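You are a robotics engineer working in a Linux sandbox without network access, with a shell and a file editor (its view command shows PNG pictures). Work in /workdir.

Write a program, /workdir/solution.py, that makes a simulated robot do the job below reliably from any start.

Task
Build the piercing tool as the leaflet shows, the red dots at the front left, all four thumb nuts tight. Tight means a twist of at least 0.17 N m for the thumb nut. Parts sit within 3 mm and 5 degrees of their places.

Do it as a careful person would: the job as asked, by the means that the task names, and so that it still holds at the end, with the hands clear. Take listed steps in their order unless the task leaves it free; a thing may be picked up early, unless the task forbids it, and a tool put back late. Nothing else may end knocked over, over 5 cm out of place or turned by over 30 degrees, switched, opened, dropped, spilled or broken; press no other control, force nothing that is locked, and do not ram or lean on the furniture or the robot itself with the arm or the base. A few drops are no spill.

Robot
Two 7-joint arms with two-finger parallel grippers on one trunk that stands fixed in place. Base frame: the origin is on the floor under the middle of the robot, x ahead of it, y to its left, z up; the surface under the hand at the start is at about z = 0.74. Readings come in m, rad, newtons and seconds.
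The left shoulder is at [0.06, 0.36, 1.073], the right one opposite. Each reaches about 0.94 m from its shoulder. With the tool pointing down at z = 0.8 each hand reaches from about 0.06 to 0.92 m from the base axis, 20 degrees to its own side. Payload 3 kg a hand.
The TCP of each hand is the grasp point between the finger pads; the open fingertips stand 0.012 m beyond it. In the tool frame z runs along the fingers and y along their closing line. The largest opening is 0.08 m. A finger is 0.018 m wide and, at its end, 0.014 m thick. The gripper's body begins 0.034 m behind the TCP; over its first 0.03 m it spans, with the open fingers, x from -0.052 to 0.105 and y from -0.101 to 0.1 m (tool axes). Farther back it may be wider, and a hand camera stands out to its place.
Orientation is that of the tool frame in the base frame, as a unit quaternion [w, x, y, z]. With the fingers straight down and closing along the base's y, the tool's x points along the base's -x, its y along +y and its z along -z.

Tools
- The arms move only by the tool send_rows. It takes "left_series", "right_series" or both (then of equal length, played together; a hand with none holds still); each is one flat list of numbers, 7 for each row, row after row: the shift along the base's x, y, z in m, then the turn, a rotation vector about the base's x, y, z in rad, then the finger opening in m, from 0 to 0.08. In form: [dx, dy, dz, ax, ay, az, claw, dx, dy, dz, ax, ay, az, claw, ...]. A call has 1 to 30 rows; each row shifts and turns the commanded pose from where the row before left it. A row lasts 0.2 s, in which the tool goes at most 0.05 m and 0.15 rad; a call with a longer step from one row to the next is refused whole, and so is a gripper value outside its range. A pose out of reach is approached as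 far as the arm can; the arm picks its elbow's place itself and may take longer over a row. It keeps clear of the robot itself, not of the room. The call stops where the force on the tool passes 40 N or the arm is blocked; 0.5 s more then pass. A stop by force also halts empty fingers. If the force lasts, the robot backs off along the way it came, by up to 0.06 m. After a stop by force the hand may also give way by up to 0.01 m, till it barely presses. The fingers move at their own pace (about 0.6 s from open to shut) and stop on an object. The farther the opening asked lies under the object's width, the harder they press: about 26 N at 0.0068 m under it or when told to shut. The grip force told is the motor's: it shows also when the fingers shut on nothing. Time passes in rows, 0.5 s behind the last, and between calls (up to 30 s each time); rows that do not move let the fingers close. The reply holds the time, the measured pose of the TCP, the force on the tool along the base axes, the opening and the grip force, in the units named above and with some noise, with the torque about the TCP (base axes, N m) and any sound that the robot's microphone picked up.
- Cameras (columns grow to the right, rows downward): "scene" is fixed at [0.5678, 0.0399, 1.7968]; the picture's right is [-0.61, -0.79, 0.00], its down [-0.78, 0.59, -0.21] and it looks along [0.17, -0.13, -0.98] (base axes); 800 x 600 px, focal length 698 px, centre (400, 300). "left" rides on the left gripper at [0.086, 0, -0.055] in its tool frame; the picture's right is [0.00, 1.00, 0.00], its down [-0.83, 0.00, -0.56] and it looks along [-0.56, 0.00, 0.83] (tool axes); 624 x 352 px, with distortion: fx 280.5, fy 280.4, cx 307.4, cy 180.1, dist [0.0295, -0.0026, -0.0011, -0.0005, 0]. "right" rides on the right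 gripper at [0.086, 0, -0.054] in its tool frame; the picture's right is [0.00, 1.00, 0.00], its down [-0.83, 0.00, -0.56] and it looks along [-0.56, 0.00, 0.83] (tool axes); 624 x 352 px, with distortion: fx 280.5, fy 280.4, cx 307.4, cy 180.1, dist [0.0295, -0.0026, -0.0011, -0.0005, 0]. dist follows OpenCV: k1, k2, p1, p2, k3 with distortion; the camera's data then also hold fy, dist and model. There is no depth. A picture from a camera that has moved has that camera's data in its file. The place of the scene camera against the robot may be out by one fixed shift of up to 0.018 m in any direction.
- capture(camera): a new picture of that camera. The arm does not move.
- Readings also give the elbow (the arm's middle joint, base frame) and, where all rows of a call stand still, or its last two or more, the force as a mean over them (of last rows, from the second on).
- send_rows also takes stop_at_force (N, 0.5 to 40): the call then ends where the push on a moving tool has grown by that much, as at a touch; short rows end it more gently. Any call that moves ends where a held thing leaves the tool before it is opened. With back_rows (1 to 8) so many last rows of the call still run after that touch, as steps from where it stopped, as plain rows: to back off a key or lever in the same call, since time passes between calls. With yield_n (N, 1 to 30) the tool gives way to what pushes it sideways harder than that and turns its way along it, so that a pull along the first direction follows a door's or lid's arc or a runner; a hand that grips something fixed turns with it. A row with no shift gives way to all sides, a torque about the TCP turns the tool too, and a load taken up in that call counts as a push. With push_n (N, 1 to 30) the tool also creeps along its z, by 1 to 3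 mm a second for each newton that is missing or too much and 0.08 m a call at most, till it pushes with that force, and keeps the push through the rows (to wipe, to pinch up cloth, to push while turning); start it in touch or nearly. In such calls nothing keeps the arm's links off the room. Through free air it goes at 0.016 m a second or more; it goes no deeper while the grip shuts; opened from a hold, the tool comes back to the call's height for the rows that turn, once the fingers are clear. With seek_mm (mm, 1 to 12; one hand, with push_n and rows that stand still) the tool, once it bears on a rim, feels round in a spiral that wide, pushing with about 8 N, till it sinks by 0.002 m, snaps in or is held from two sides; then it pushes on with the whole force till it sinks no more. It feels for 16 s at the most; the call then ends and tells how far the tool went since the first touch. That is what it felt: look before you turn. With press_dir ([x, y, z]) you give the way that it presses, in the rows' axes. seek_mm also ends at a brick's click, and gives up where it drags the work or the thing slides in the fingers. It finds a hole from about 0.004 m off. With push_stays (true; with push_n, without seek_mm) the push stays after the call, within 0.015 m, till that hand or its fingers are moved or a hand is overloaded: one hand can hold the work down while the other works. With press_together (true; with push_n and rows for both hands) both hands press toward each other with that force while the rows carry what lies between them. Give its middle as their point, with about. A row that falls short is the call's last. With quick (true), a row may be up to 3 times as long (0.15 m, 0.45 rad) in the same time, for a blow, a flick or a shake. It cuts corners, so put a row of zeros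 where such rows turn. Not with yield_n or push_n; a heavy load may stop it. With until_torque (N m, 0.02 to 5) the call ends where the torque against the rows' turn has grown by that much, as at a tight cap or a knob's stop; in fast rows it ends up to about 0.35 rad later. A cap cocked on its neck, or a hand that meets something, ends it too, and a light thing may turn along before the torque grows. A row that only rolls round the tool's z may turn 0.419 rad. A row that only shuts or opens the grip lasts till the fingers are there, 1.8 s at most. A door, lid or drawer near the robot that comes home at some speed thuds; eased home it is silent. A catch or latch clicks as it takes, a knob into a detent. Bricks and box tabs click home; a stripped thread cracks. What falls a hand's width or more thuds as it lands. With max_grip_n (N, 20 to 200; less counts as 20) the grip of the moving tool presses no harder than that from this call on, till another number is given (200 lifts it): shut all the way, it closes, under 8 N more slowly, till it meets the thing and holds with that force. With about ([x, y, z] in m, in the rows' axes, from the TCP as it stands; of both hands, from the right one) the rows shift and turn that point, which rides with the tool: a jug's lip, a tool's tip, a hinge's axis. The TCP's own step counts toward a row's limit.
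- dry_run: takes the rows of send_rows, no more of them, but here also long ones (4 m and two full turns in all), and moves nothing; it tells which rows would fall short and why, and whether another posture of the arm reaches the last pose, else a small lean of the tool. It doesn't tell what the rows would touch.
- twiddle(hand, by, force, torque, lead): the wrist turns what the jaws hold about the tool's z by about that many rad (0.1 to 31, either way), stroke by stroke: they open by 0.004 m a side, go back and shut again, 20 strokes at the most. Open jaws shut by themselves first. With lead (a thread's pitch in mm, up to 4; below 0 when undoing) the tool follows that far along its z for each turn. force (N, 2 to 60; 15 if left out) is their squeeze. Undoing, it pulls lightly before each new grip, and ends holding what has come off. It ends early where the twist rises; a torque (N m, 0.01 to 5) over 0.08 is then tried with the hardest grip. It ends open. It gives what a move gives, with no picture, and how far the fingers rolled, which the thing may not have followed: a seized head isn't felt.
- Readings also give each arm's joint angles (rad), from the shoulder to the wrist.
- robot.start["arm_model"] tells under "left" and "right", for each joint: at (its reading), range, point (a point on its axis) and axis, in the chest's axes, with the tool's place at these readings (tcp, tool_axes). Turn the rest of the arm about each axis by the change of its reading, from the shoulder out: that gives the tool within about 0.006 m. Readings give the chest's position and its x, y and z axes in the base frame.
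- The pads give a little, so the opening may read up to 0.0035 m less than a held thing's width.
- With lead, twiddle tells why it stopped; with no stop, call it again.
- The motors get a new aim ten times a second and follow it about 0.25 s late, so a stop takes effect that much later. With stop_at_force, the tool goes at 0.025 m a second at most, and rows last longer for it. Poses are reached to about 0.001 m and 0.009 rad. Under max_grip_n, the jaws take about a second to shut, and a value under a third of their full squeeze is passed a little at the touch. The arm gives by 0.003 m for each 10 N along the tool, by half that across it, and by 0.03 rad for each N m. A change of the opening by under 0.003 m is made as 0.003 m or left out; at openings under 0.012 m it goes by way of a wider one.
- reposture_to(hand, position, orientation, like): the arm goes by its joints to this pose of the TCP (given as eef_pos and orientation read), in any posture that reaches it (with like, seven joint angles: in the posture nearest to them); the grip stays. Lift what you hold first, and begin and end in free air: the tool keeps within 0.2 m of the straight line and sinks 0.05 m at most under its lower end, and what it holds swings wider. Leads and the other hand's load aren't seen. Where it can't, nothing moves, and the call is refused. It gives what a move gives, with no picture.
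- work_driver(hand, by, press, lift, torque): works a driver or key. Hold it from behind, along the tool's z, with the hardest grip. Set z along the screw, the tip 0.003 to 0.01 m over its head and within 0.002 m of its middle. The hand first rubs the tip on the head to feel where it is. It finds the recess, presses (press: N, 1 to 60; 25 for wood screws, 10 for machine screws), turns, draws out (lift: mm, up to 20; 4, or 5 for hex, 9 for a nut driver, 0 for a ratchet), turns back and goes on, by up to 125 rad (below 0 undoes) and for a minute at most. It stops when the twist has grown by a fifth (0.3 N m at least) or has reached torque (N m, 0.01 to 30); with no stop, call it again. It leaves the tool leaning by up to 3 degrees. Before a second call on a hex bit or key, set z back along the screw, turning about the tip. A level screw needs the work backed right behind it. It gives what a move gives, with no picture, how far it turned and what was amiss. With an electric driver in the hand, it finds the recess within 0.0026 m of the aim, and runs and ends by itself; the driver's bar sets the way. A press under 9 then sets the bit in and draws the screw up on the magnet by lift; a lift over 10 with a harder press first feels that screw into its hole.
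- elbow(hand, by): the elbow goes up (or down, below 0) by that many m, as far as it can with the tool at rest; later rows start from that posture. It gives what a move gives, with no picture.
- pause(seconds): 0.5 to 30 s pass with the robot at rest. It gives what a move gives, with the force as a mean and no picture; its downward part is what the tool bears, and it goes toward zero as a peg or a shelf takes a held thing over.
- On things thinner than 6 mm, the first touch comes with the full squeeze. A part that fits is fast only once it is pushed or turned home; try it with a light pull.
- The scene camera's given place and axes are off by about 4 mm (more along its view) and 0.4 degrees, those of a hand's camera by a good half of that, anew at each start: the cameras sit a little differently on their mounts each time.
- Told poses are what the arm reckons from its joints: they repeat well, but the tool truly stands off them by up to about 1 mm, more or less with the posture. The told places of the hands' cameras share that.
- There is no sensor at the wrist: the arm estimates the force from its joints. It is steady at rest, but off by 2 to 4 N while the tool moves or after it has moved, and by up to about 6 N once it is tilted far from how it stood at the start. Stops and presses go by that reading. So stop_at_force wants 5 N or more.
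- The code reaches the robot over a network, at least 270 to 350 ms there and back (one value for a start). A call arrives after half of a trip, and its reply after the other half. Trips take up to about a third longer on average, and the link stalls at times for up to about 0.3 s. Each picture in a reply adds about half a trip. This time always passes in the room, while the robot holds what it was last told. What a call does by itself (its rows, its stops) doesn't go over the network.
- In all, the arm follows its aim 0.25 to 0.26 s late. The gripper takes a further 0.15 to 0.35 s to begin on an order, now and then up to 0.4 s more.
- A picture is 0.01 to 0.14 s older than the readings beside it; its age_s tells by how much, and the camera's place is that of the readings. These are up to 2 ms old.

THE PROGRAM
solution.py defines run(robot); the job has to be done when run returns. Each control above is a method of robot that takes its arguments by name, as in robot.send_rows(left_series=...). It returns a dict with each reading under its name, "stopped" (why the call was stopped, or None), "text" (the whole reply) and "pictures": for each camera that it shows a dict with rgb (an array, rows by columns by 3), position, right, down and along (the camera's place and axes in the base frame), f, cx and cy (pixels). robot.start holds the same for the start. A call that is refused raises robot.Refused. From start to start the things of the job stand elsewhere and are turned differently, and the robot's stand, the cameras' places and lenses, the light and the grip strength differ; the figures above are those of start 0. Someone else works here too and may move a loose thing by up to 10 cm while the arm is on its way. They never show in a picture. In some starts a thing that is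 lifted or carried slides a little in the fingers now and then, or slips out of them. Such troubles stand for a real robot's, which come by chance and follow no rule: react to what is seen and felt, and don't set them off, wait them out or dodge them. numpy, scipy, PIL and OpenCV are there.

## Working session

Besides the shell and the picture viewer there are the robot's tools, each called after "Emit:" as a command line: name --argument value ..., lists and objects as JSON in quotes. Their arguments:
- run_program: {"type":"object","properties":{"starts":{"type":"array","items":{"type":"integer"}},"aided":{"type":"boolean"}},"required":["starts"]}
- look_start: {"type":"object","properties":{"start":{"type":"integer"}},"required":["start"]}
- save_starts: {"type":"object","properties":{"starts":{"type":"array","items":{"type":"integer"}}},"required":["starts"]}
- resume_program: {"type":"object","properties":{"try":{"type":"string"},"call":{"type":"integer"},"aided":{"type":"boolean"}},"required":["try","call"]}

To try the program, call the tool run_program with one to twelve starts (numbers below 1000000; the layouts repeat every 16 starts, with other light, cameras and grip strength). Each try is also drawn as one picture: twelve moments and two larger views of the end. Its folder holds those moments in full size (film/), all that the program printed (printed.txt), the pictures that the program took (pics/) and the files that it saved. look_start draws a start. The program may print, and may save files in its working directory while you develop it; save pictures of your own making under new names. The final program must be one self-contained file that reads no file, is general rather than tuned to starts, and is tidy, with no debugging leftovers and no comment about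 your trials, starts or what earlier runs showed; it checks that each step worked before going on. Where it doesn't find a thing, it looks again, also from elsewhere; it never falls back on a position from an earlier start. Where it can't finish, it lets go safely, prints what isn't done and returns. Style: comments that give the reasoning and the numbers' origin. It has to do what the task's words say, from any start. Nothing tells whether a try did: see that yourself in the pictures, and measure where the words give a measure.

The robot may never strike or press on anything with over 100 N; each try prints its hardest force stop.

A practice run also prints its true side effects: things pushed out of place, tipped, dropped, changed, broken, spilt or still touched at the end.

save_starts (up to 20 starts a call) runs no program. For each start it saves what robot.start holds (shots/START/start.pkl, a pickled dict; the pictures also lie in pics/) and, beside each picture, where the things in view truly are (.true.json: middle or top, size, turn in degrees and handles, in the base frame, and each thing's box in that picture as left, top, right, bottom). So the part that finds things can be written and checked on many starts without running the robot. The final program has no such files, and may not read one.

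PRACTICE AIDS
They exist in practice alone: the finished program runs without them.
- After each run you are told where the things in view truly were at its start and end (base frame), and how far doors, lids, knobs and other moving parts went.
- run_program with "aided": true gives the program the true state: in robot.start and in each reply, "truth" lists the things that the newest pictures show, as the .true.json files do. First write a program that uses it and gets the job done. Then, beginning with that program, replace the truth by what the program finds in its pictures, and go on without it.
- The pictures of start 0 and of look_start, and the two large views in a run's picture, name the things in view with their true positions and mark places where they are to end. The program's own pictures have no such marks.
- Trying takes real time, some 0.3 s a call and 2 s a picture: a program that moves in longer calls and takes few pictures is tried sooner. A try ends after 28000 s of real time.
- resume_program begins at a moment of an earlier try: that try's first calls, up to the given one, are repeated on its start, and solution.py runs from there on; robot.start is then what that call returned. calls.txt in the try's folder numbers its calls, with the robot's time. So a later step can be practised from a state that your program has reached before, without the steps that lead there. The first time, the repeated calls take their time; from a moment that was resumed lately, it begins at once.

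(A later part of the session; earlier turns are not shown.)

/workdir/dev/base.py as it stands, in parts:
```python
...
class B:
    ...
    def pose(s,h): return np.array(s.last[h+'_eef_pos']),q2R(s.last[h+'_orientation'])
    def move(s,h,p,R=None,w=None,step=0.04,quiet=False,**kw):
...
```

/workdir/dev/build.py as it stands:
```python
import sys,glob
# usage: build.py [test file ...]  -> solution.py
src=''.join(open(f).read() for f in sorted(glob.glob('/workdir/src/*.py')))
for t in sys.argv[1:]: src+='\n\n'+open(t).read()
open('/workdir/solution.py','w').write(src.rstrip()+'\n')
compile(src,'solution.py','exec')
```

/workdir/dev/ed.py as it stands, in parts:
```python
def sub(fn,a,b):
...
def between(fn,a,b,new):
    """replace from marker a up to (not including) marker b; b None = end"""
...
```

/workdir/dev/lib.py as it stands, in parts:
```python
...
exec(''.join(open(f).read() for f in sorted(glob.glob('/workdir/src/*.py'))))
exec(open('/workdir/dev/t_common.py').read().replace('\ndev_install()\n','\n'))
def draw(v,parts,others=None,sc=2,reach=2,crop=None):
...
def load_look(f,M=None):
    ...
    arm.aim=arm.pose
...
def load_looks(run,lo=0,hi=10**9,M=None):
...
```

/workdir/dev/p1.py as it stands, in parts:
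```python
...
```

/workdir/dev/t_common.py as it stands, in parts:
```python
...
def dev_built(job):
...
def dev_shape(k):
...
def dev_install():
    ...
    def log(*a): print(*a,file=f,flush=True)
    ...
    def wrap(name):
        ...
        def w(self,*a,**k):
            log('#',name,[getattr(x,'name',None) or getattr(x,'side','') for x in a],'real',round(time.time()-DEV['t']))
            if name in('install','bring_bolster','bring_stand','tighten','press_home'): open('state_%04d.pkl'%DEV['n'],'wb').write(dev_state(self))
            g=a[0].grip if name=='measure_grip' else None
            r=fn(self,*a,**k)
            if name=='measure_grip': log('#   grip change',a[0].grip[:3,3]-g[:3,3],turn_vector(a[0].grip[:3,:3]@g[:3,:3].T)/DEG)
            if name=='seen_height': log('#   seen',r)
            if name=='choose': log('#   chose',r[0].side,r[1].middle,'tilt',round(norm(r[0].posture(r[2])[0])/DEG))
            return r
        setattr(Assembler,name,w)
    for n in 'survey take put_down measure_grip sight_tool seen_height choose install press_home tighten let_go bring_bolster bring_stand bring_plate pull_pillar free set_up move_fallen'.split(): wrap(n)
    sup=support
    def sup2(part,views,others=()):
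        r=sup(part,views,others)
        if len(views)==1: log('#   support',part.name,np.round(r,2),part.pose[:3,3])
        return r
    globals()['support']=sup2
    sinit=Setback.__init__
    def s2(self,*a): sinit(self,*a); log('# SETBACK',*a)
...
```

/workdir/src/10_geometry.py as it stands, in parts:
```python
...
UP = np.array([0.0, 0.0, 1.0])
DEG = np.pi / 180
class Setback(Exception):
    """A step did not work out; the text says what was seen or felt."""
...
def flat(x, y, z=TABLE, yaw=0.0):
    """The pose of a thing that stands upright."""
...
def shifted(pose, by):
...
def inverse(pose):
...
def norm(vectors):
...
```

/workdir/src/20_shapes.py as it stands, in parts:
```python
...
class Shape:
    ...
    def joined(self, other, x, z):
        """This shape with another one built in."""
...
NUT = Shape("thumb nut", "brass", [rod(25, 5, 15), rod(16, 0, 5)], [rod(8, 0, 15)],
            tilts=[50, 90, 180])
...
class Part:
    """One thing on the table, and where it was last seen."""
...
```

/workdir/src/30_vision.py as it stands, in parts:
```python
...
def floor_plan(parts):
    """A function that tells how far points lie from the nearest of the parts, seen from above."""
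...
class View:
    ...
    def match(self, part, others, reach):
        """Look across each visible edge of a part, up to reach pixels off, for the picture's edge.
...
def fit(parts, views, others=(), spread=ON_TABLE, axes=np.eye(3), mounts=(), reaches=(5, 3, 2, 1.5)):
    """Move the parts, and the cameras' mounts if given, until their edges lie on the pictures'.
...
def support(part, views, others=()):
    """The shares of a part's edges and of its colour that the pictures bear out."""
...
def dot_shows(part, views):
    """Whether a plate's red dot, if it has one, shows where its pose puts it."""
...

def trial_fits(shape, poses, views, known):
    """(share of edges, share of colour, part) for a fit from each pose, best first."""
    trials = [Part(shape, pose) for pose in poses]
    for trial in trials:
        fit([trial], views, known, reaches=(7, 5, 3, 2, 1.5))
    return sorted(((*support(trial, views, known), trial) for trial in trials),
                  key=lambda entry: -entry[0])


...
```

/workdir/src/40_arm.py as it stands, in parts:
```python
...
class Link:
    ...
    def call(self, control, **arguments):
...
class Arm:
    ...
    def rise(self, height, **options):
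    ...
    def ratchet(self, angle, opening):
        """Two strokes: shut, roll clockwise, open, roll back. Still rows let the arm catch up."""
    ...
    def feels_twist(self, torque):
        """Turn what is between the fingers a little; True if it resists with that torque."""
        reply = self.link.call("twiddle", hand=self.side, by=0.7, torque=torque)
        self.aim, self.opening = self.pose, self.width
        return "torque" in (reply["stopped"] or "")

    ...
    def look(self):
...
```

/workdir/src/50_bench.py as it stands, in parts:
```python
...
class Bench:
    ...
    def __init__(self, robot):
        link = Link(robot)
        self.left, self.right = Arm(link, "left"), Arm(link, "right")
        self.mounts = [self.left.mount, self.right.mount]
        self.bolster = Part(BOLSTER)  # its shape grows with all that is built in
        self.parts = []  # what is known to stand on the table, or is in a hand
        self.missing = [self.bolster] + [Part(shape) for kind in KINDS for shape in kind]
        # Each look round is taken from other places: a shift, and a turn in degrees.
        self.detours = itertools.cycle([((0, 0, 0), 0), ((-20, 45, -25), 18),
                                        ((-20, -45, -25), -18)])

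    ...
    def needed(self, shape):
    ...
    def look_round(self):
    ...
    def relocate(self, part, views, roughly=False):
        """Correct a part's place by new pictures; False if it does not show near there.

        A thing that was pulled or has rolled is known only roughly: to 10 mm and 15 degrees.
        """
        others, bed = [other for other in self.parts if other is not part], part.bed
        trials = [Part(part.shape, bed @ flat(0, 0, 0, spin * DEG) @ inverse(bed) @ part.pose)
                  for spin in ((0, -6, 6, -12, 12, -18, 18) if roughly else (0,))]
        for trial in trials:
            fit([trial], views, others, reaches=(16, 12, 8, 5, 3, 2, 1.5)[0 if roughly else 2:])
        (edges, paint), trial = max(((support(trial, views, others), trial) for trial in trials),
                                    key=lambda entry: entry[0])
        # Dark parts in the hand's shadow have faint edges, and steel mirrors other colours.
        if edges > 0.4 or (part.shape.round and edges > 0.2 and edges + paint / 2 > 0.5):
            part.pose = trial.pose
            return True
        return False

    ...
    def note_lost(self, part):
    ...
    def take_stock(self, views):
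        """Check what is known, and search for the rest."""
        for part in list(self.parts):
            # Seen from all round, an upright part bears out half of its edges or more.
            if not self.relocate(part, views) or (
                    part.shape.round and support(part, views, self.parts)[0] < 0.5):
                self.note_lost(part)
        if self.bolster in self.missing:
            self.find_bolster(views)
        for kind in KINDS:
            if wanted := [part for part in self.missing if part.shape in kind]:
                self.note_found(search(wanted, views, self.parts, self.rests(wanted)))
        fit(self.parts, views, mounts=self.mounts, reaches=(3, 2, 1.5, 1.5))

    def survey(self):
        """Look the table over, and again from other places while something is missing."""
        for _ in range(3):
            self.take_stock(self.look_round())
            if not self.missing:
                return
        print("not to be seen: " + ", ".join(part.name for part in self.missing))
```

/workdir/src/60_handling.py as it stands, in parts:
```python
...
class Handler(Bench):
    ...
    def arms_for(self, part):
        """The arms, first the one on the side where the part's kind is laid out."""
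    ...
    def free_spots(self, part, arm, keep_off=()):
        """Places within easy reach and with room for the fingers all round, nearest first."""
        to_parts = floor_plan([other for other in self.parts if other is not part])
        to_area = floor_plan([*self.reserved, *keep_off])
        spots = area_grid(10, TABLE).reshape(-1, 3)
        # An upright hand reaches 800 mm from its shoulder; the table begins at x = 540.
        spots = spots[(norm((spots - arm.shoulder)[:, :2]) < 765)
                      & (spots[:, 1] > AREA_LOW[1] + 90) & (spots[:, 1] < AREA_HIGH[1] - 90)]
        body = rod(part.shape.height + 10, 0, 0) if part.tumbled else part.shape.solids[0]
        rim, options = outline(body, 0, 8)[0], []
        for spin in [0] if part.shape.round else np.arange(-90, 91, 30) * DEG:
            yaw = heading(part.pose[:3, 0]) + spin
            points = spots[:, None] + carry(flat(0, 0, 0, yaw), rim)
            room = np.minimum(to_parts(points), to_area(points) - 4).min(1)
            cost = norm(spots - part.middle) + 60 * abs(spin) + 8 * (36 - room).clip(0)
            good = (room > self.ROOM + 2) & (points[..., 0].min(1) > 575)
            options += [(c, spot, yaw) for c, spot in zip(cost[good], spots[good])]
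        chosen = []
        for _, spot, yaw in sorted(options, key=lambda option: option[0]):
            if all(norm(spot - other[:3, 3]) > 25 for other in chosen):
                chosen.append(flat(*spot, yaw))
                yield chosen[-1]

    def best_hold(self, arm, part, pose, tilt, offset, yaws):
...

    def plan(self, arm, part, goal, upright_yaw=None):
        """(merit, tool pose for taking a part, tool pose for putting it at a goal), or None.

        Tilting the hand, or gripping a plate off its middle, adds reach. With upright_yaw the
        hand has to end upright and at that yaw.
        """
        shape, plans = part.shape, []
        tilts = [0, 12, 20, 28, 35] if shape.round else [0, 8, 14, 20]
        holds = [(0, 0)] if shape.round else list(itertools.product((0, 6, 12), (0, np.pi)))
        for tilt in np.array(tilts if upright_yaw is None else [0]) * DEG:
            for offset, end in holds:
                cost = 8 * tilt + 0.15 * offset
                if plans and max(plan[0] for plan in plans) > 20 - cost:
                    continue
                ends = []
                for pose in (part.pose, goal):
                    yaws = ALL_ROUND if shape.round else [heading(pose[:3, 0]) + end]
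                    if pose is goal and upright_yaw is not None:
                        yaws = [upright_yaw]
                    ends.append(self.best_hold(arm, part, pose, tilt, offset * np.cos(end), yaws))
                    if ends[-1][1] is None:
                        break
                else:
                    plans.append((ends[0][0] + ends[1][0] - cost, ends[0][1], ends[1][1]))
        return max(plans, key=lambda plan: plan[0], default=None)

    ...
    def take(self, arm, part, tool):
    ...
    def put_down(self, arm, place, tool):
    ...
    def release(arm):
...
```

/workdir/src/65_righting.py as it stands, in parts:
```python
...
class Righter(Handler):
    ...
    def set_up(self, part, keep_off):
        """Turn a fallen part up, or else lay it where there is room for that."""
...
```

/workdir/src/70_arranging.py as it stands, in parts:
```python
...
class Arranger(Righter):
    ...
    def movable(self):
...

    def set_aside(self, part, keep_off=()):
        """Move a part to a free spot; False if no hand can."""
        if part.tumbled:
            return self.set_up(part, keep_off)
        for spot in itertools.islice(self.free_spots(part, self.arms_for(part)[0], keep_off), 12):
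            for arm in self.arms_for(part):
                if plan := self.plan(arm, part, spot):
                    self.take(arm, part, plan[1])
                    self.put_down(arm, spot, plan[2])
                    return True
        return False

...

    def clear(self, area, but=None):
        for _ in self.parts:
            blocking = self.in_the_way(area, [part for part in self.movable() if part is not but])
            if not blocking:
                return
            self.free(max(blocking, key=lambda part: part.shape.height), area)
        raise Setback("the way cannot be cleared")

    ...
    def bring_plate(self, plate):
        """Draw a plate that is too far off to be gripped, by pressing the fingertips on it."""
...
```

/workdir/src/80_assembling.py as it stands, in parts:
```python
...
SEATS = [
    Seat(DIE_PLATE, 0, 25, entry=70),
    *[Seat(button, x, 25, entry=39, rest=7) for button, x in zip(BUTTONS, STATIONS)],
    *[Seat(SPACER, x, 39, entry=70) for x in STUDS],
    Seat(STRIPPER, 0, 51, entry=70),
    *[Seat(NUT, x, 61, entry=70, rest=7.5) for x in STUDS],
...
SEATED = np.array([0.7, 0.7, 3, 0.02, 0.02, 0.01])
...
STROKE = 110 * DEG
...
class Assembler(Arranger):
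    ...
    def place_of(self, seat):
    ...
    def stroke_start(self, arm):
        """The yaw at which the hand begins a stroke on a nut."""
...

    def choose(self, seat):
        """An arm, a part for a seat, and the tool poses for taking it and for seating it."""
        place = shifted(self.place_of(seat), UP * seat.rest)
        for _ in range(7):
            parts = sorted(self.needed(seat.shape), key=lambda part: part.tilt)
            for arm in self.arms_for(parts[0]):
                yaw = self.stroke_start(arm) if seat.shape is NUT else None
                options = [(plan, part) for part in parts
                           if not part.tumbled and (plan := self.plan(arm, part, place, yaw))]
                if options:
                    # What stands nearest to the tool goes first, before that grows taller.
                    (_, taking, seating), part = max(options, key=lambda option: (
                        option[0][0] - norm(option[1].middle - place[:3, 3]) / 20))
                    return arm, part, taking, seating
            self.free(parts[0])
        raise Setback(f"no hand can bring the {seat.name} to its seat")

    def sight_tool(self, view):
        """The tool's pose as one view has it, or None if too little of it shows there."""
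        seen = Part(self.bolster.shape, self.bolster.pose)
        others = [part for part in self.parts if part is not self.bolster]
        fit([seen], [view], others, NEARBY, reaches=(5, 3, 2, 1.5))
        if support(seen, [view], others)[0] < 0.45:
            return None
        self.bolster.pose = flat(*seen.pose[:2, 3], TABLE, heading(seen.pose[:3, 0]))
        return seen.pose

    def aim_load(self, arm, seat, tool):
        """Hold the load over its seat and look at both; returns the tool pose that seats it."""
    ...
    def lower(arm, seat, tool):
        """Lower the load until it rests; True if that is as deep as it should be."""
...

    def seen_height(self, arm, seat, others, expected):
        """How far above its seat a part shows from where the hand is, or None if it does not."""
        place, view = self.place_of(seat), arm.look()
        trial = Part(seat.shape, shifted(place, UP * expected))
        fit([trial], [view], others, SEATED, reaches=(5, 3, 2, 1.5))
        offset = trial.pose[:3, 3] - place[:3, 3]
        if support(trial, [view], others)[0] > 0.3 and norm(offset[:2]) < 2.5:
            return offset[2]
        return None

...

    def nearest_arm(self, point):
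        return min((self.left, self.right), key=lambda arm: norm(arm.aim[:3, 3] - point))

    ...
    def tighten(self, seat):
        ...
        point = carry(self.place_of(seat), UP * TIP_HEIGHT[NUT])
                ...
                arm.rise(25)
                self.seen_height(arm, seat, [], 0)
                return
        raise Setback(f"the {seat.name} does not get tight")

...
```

```bash
cd /workdir && python3 - <<'E'
exec(open('dev/ed.py').read())
sub(A,'''        """Turn what is between the fingers a little; True if it resists with that torque."""
        reply = self.link.call("twiddle", hand=self.side, by=0.7, torque=torque)''','''        """Turn what is between the fingers a little; True if it resists with that torque."""
        reply = self.link.call("twiddle", hand=self.side, by=0.7, force=60, torque=torque)''')
sub(V,'''def trial_fits(shape, poses, views, known):
    """(share of edges, share of colour, part) for a fit from each pose, best first."""
    trials = [Part(shape, pose) for pose in poses]
    for trial in trials:
        fit([trial], views, known, reaches=(7, 5, 3, 2, 1.5))''','''def trial_fits(shape, poses, views, known, far=()):
    """(share of edges, share of colour, part) for a fit from each pose, best first."""
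    trials = [Part(shape, pose) for pose in poses]
    for trial in trials:
        fit([trial], views, known, reaches=(*far, 7, 5, 3, 2, 1.5))''')
between(B,'''        trials = [Part(part.shape, bed @ flat(0, 0, 0, spin''','''            part.pose = trial.pose
            return True''','''        spins = (0, -6, 6, -12, 12, -18, 18) if roughly else (0,)
        # A plate's long sides match wherever it lies along them.
        slides = (0,) if part.shape.round else (0, -8, 8, -16, 16)
        poses = [bed @ flat(x, 0, 0, spin * DEG) @ inverse(bed) @ part.pose
                 for x, spin in itertools.product(slides, spins)]
        far = (16, 12) if roughly else ()
        edges, paint, trial = trial_fits(part.shape, poses, views, others, far)[0]
        # Dark parts in the hand's shadow have faint edges, and steel mirrors other colours.
        if edges > 0.45 or (part.shape.round and edges > 0.2 and edges + paint / 2 > 0.5):
''')
sub(B,'''            if not self.relocate(part, views) or (
                    part.shape.round and support(part, views, self.parts)[0] < 0.5):
                self.note_lost(part)''','''            if not (self.relocate(part, views) and support(part, views, self.parts)[0] > 0.52
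                    and dot_shows(part, views)):
                self.note_lost(part)''')
sub(B,'''            self.take_stock(self.look_round())
''','''            self.overview = self.look_round()
            self.take_stock(self.overview)
''')
sub(B,'''        # Each look round is taken''','''        self.overview = []  # the views of the last look round
        # Each look round is taken''')
sub(H,'''            options += [(c, spot, yaw) for c, spot in zip(cost[good], spots[good])]
        chosen = []
        for _, spot, yaw in sorted(options, key=lambda option: option[0]):
            if all(norm(spot - other[:3, 3]) > 25 for other in chosen):
                chosen.append(flat(*spot, yaw))
                yield chosen[-1]
''','''            options += [(c, spot, yaw) for c, spot in zip(cost[good], spots[good])]
        chosen = []
        for _, spot, yaw in sorted(options, key=lambda option: option[0]):
            if all(norm(spot - other) > 25 for other, other_yaw in chosen if other_yaw == yaw):
                chosen.append((spot, yaw))
                yield flat(*spot, yaw)
''')
sub(H,'''    def plan(self, arm, part, goal, upright_yaw=None):
        """(merit, tool pose for taking a part, tool pose for putting it at a goal), or None.
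''','''    def plan(self, arm, part, start, goal, upright_yaw=None):
        """(merit, tool pose for taking, tool pose for placing) for moving a part, or None.
''')
sub(H,'for pose in (part.pose, goal):','for pose in (start, goal):')
between(G,'    def set_aside(','    def clear(','''    def set_aside(self, part, keep_off, suits=None):
        """Move a part to a free spot that suits; False if no hand can."""
        if part.tumbled:
            return self.set_up(part, keep_off)
        spots = itertools.islice(self.free_spots(part, self.arms_for(part)[0], keep_off), 100)
        for spot in itertools.islice(filter(suits, spots) if suits else spots, 12):
            for arm in self.arms_for(part):
                if plan := self.plan(arm, part, part.pose, spot):
                    self.take(arm, part, plan[1])
                    self.put_down(arm, spot, plan[2])
                    return True
        return False

    def free(self, part, keep_off=(), suits=None):
        """Get a part to a free spot, if need be after drawing it nearer or moving a neighbour."""
        neighbours = [other for other in self.movable() if other is not part]
        neighbours.sort(key=lambda other: floor_plan([part])(other.skin).min())
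        if not part.shape.round and norm((part.middle - self.right.shoulder)[:2]) > 785:
            self.bring_plate(part)
        elif not (self.set_aside(part, keep_off, suits) or any(
                self.set_aside(other, [*keep_off, Part(other.shape, other.pose)])
                for other in neighbours[:3])):
            raise Setback(f"no hand can get at the {part.name}")

''')
between(M,'    def choose(','    def sight_tool(','''    def seating_plan(self, arm, part, start, seat):
        yaw = self.stroke_start(arm) if seat.shape is NUT else None
        return self.plan(arm, part, start, shifted(self.place_of(seat), UP * seat.rest), yaw)

    def choose(self, seat):
        """An arm, a part for a seat, and the tool poses for taking it and for seating it."""
        for _ in range(7):
            parts = sorted(self.needed(seat.shape), key=lambda part: part.tilt)
            arms = self.arms_for(parts[0])
            for arm in arms:
                options = [(plan, part) for part in parts if not part.tumbled
                           and (plan := self.seating_plan(arm, part, part.pose, seat))]
                if options:
                    # What stands nearest to the tool goes first, before that grows taller.
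                    (_, taking, seating), part = max(options, key=lambda option: (
                        option[0][0] - norm(option[1].middle - self.place_of(seat)[:3, 3]) / 20))
                    return arm, part, taking, seating
            # No one grip serves at both ends, so the part is put down on the way.
            self.free(parts[0], suits=lambda spot: any(
                self.seating_plan(arm, parts[0], spot, seat) for arm in arms))
        raise Setback(f"no hand can bring the {seat.name} to its seat")

''')
between(M,'    def seen_height(','    def nearest_arm(','''    def shows_on(self, seat, height, views, others=()):
        """Whether a part shows so high above its seat, to the 3 mm that the task allows."""
        place = shifted(self.place_of(seat), UP * height)
        trial = Part(seat.shape, place)
        fit([trial], views, others, SEATED)
        return (support(trial, views, others)[0] > 0.3
                and abs(trial.pose[:3, 3] - place[:3, 3]).max() < 3)

    def deliver(self, seat):
        """Bring a part onto its seat and let go; returns a view of it from above."""
        arm, part, taking, tool = self.choose(seat)
        self.take(arm, part, taking)
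        for _ in range(3):
            tool = self.aim_load(arm, seat, tool)
            if self.lower(arm, seat, tool):
                break
            arm.move(shifted(tool, UP * (seat.entry - seat.z + 7)), step=3, stop_at_force=15)
        else:
            raise Setback(f"the {seat.name} does not go onto its seat")
        if seat.shape is NUT:
            arm.rise(-1)  # a push of 2 N starts the thread
            arm.ratchet(STROKE, NUT.width + 7)
        part.pose = self.place_of(seat)
        self.release(arm)
        self.note_lost(part)
        return arm.look()

    def build_in(self, seat, views):
        """Count a part that has left the table as built in, if the views show it on its seat."""
        gone = [part for part in self.missing if part.shape is seat.shape]
        if gone and self.shows_on(seat, seat.rest, views, self.parts):
            self.missing.remove(gone[-1])
            self.bolster.shape = self.bolster.shape.joined(seat.shape, seat.x, seat.z)
            return True
        return False

    def install(self, seat):
        """After a setback the part may be on its seat already."""
        if not (self.build_in(seat, self.overview) or self.build_in(seat, [self.deliver(seat)])):
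            raise Setback(f"the {seat.name} does not show on its seat")

''')
sub(M,'''                self.seen_height(arm, seat, [], 0)
                return
''','''                if not self.shows_on(seat, 0, [arm.look()]):
                    raise Setback(f"the {seat.name} has stuck above its seat")
                return
''')
sub('dev/t_common.py',"if name=='seen_height': log('#   seen',r)","if name=='shows_on': log('#   seen',r)")
sub('dev/t_common.py',"sight_tool seen_height choose","sight_tool shows_on choose")
E
cat > dev/p4.py <<'E'
__name__='x'
exec(open('/workdir/dev/p1.py').read())
import re
def test(job,seat,height,views,others):
    place = shifted(job.place_of(seat), UP * height); trial = Part(seat.shape, place)
    fit([trial], views, others, SEATED)
    return np.round([*support(trial, views, others),abs(trial.pose[:3, 3] - place[:3, 3]).max()],2)
for run in sys.argv[1:]:
    L=open(f'runs/{run}/trace.txt').read().split('\n'); n=0
    for i,l in enumerate(L):
        m=re.match(r'(\d+) ',l)
        if m: n=int(m.group(1))
        if l.startswith('# survey') and n>100 and n<700:
            V=load_looks(run,n,n+60)[:19]; job=V[0].job; k=dev_built(job)
            for v in V: v.mount=getattr(job,v.d['side']).mount
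            out=[('absent',s.name,test(job,s,s.rest,V,job.parts)) for s in SEATS[k:k+2]]
            if k:
                job.bolster.shape=dev_shape(k-1); s=SEATS[k-1]; out.append(('present',s.name,test(job,s,0,V,job.parts)))
            print(run,n,*out)
        if l.startswith('# seen_height') and run.endswith('64'):
            v=load_look(f'runs/{run}/look_%04d.pkl'%(n+1)); job=v.job; k=dev_built(job)
            if 'nut' in l and SEATS[k-1].name in l: continue
            job.bolster.shape=dev_shape(k+1)
            if k+1<len(SEATS): s=SEATS[k+1]; print('  close absent',s.name,test(job,s,s.rest,[v],job.parts))
E
python3 dev/p4.py 041_start64 041_start65 041_start67 041_start70 041_start71 041_start69 | sed 's/array//g'
```

```text
  close absent small die button [0.23 0.17 0.3 ]
  close absent medium die button [0.19 0.22 0.54]
  close absent large die button [0.17 0.46 0.2 ]
041_start64 367 ('absent', 'large die button', ([0.22, 0.07, 3.52])) ('absent', 'left spacer', ([0.19, 0.72, 3.43])) ('present', 'medium die button', ([0.74, 0.95, 0.25]))
  close absent left spacer [0. 0. 0.]
  close absent right spacer [0. 0. 0.]
  close absent stripper plate [0.16 0.   0.37]
041_start64 511 ('absent', 'stripper plate', ([0.35, 0.  , 1.51])) ('absent', 'lower left thumb nut', ([0.24, 0.  , 0.37])) ('present', 'right spacer', ([0.64, 0.94, 0.6 ]))
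  close absent lower left thumb nut [0.08 0.   0.32]
  close absent lower right thumb nut [0.14 0.26 0.61]
  close absent left die spring [0.   0.   0.01]
  close absent right die spring [0. 0. 0.]
  close absent punch holder [0.13 0.   1.23]
  close absent small punch [0.23 0.   0.36]
  close absent medium punch [0.16 0.   1.93]
  close absent large punch [0.09 0.   0.04]
  close absent backing plate [0.4  0.03 1.1 ]
  close absent upper left thumb nut [0.15 0.2  0.9 ]
  close absent upper right thumb nut [0.06 0.   0.19]
041_start65 189 ('absent', 'die plate', ([0.07, 0.  , 3.7 ])) ('absent', 'small die button', ([0.01, 0.  , 1.5 ]))
041_start65 365 ('absent', 'small die button', ([0.22, 0.3 , 0.55])) ('absent', 'medium die button', ([0.26, 0.22, 3.31])) ('present', 'die plate', ([0.94, 0.98, 0.36]))
041_start65 429 ('absent', 'small die button', ([0.23, 0.11, 0.68])) ('absent', 'medium die button', ([0.18, 0.09, 4.62])) ('present', 'die plate', ([0.93, 0.97, 0.43]))
041_start67 448 ('absent', 'lower right thumb nut', ([0.13, 0.16, 1.28])) ('absent', 'left die spring', ([0.08, 0.06, 0.66])) ('present', 'lower left thumb nut', ([0.83, 0.92, 0.26]))
041_start67 592 ('absent', 'left die spring', ([0.09, 0.06, 1.19])) ('absent', 'right die spring', ([0.08, 0.  , 2.84])) ('present', 'lower right thumb nut', ([0.81, 0.98, 0.3 ]))
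041_start70 305 ('absent', 'die plate', ([0.09, 0.  , 2.88])) ('absent', 'small die button', ([0.11, 0.  , 2.35]))
041_start71 625 ('absent', 'punch holder', ([0.18, 0.13, 1.3 ])) ('absent', 'small punch', ([0.15, 0.  , 2.74])) ('present', 'right die spring', ([0.77, 0.82, 0.53]))
041_start69 362 ('absent', 'die plate', ([0.05, 0.  , 3.44])) ('absent', 'small die button', ([0.12, 0.  , 0.22]))
041_start69 557 ('absent', 'die plate', ([0.05, 0.  , 0.28])) ('absent', 'small die button', ([0.12, 0.  , 0.72]))
```

```bash
cd /workdir && python3 - <<'E'
exec(open('dev/ed.py').read())
sub(M,'''        return (support(trial, views, others)[0] > 0.3
                and abs(trial.pose[:3, 3] - place[:3, 3]).max() < 3)
''','''        edges, paint = support(trial, views, others)
        # An empty seat bears out up to 0.4 of the part's edges, but not its colour as well.
        return edges > 0.3 and edges + paint / 2 > 0.6 and abs(trial.pose - place)[:3, 3].max() < 3
''')
E
python3 dev/build.py dev/t_common.py; rm -rf runs/00[2-9]_* runs/01* runs/02*
```

```text
(no output)
```

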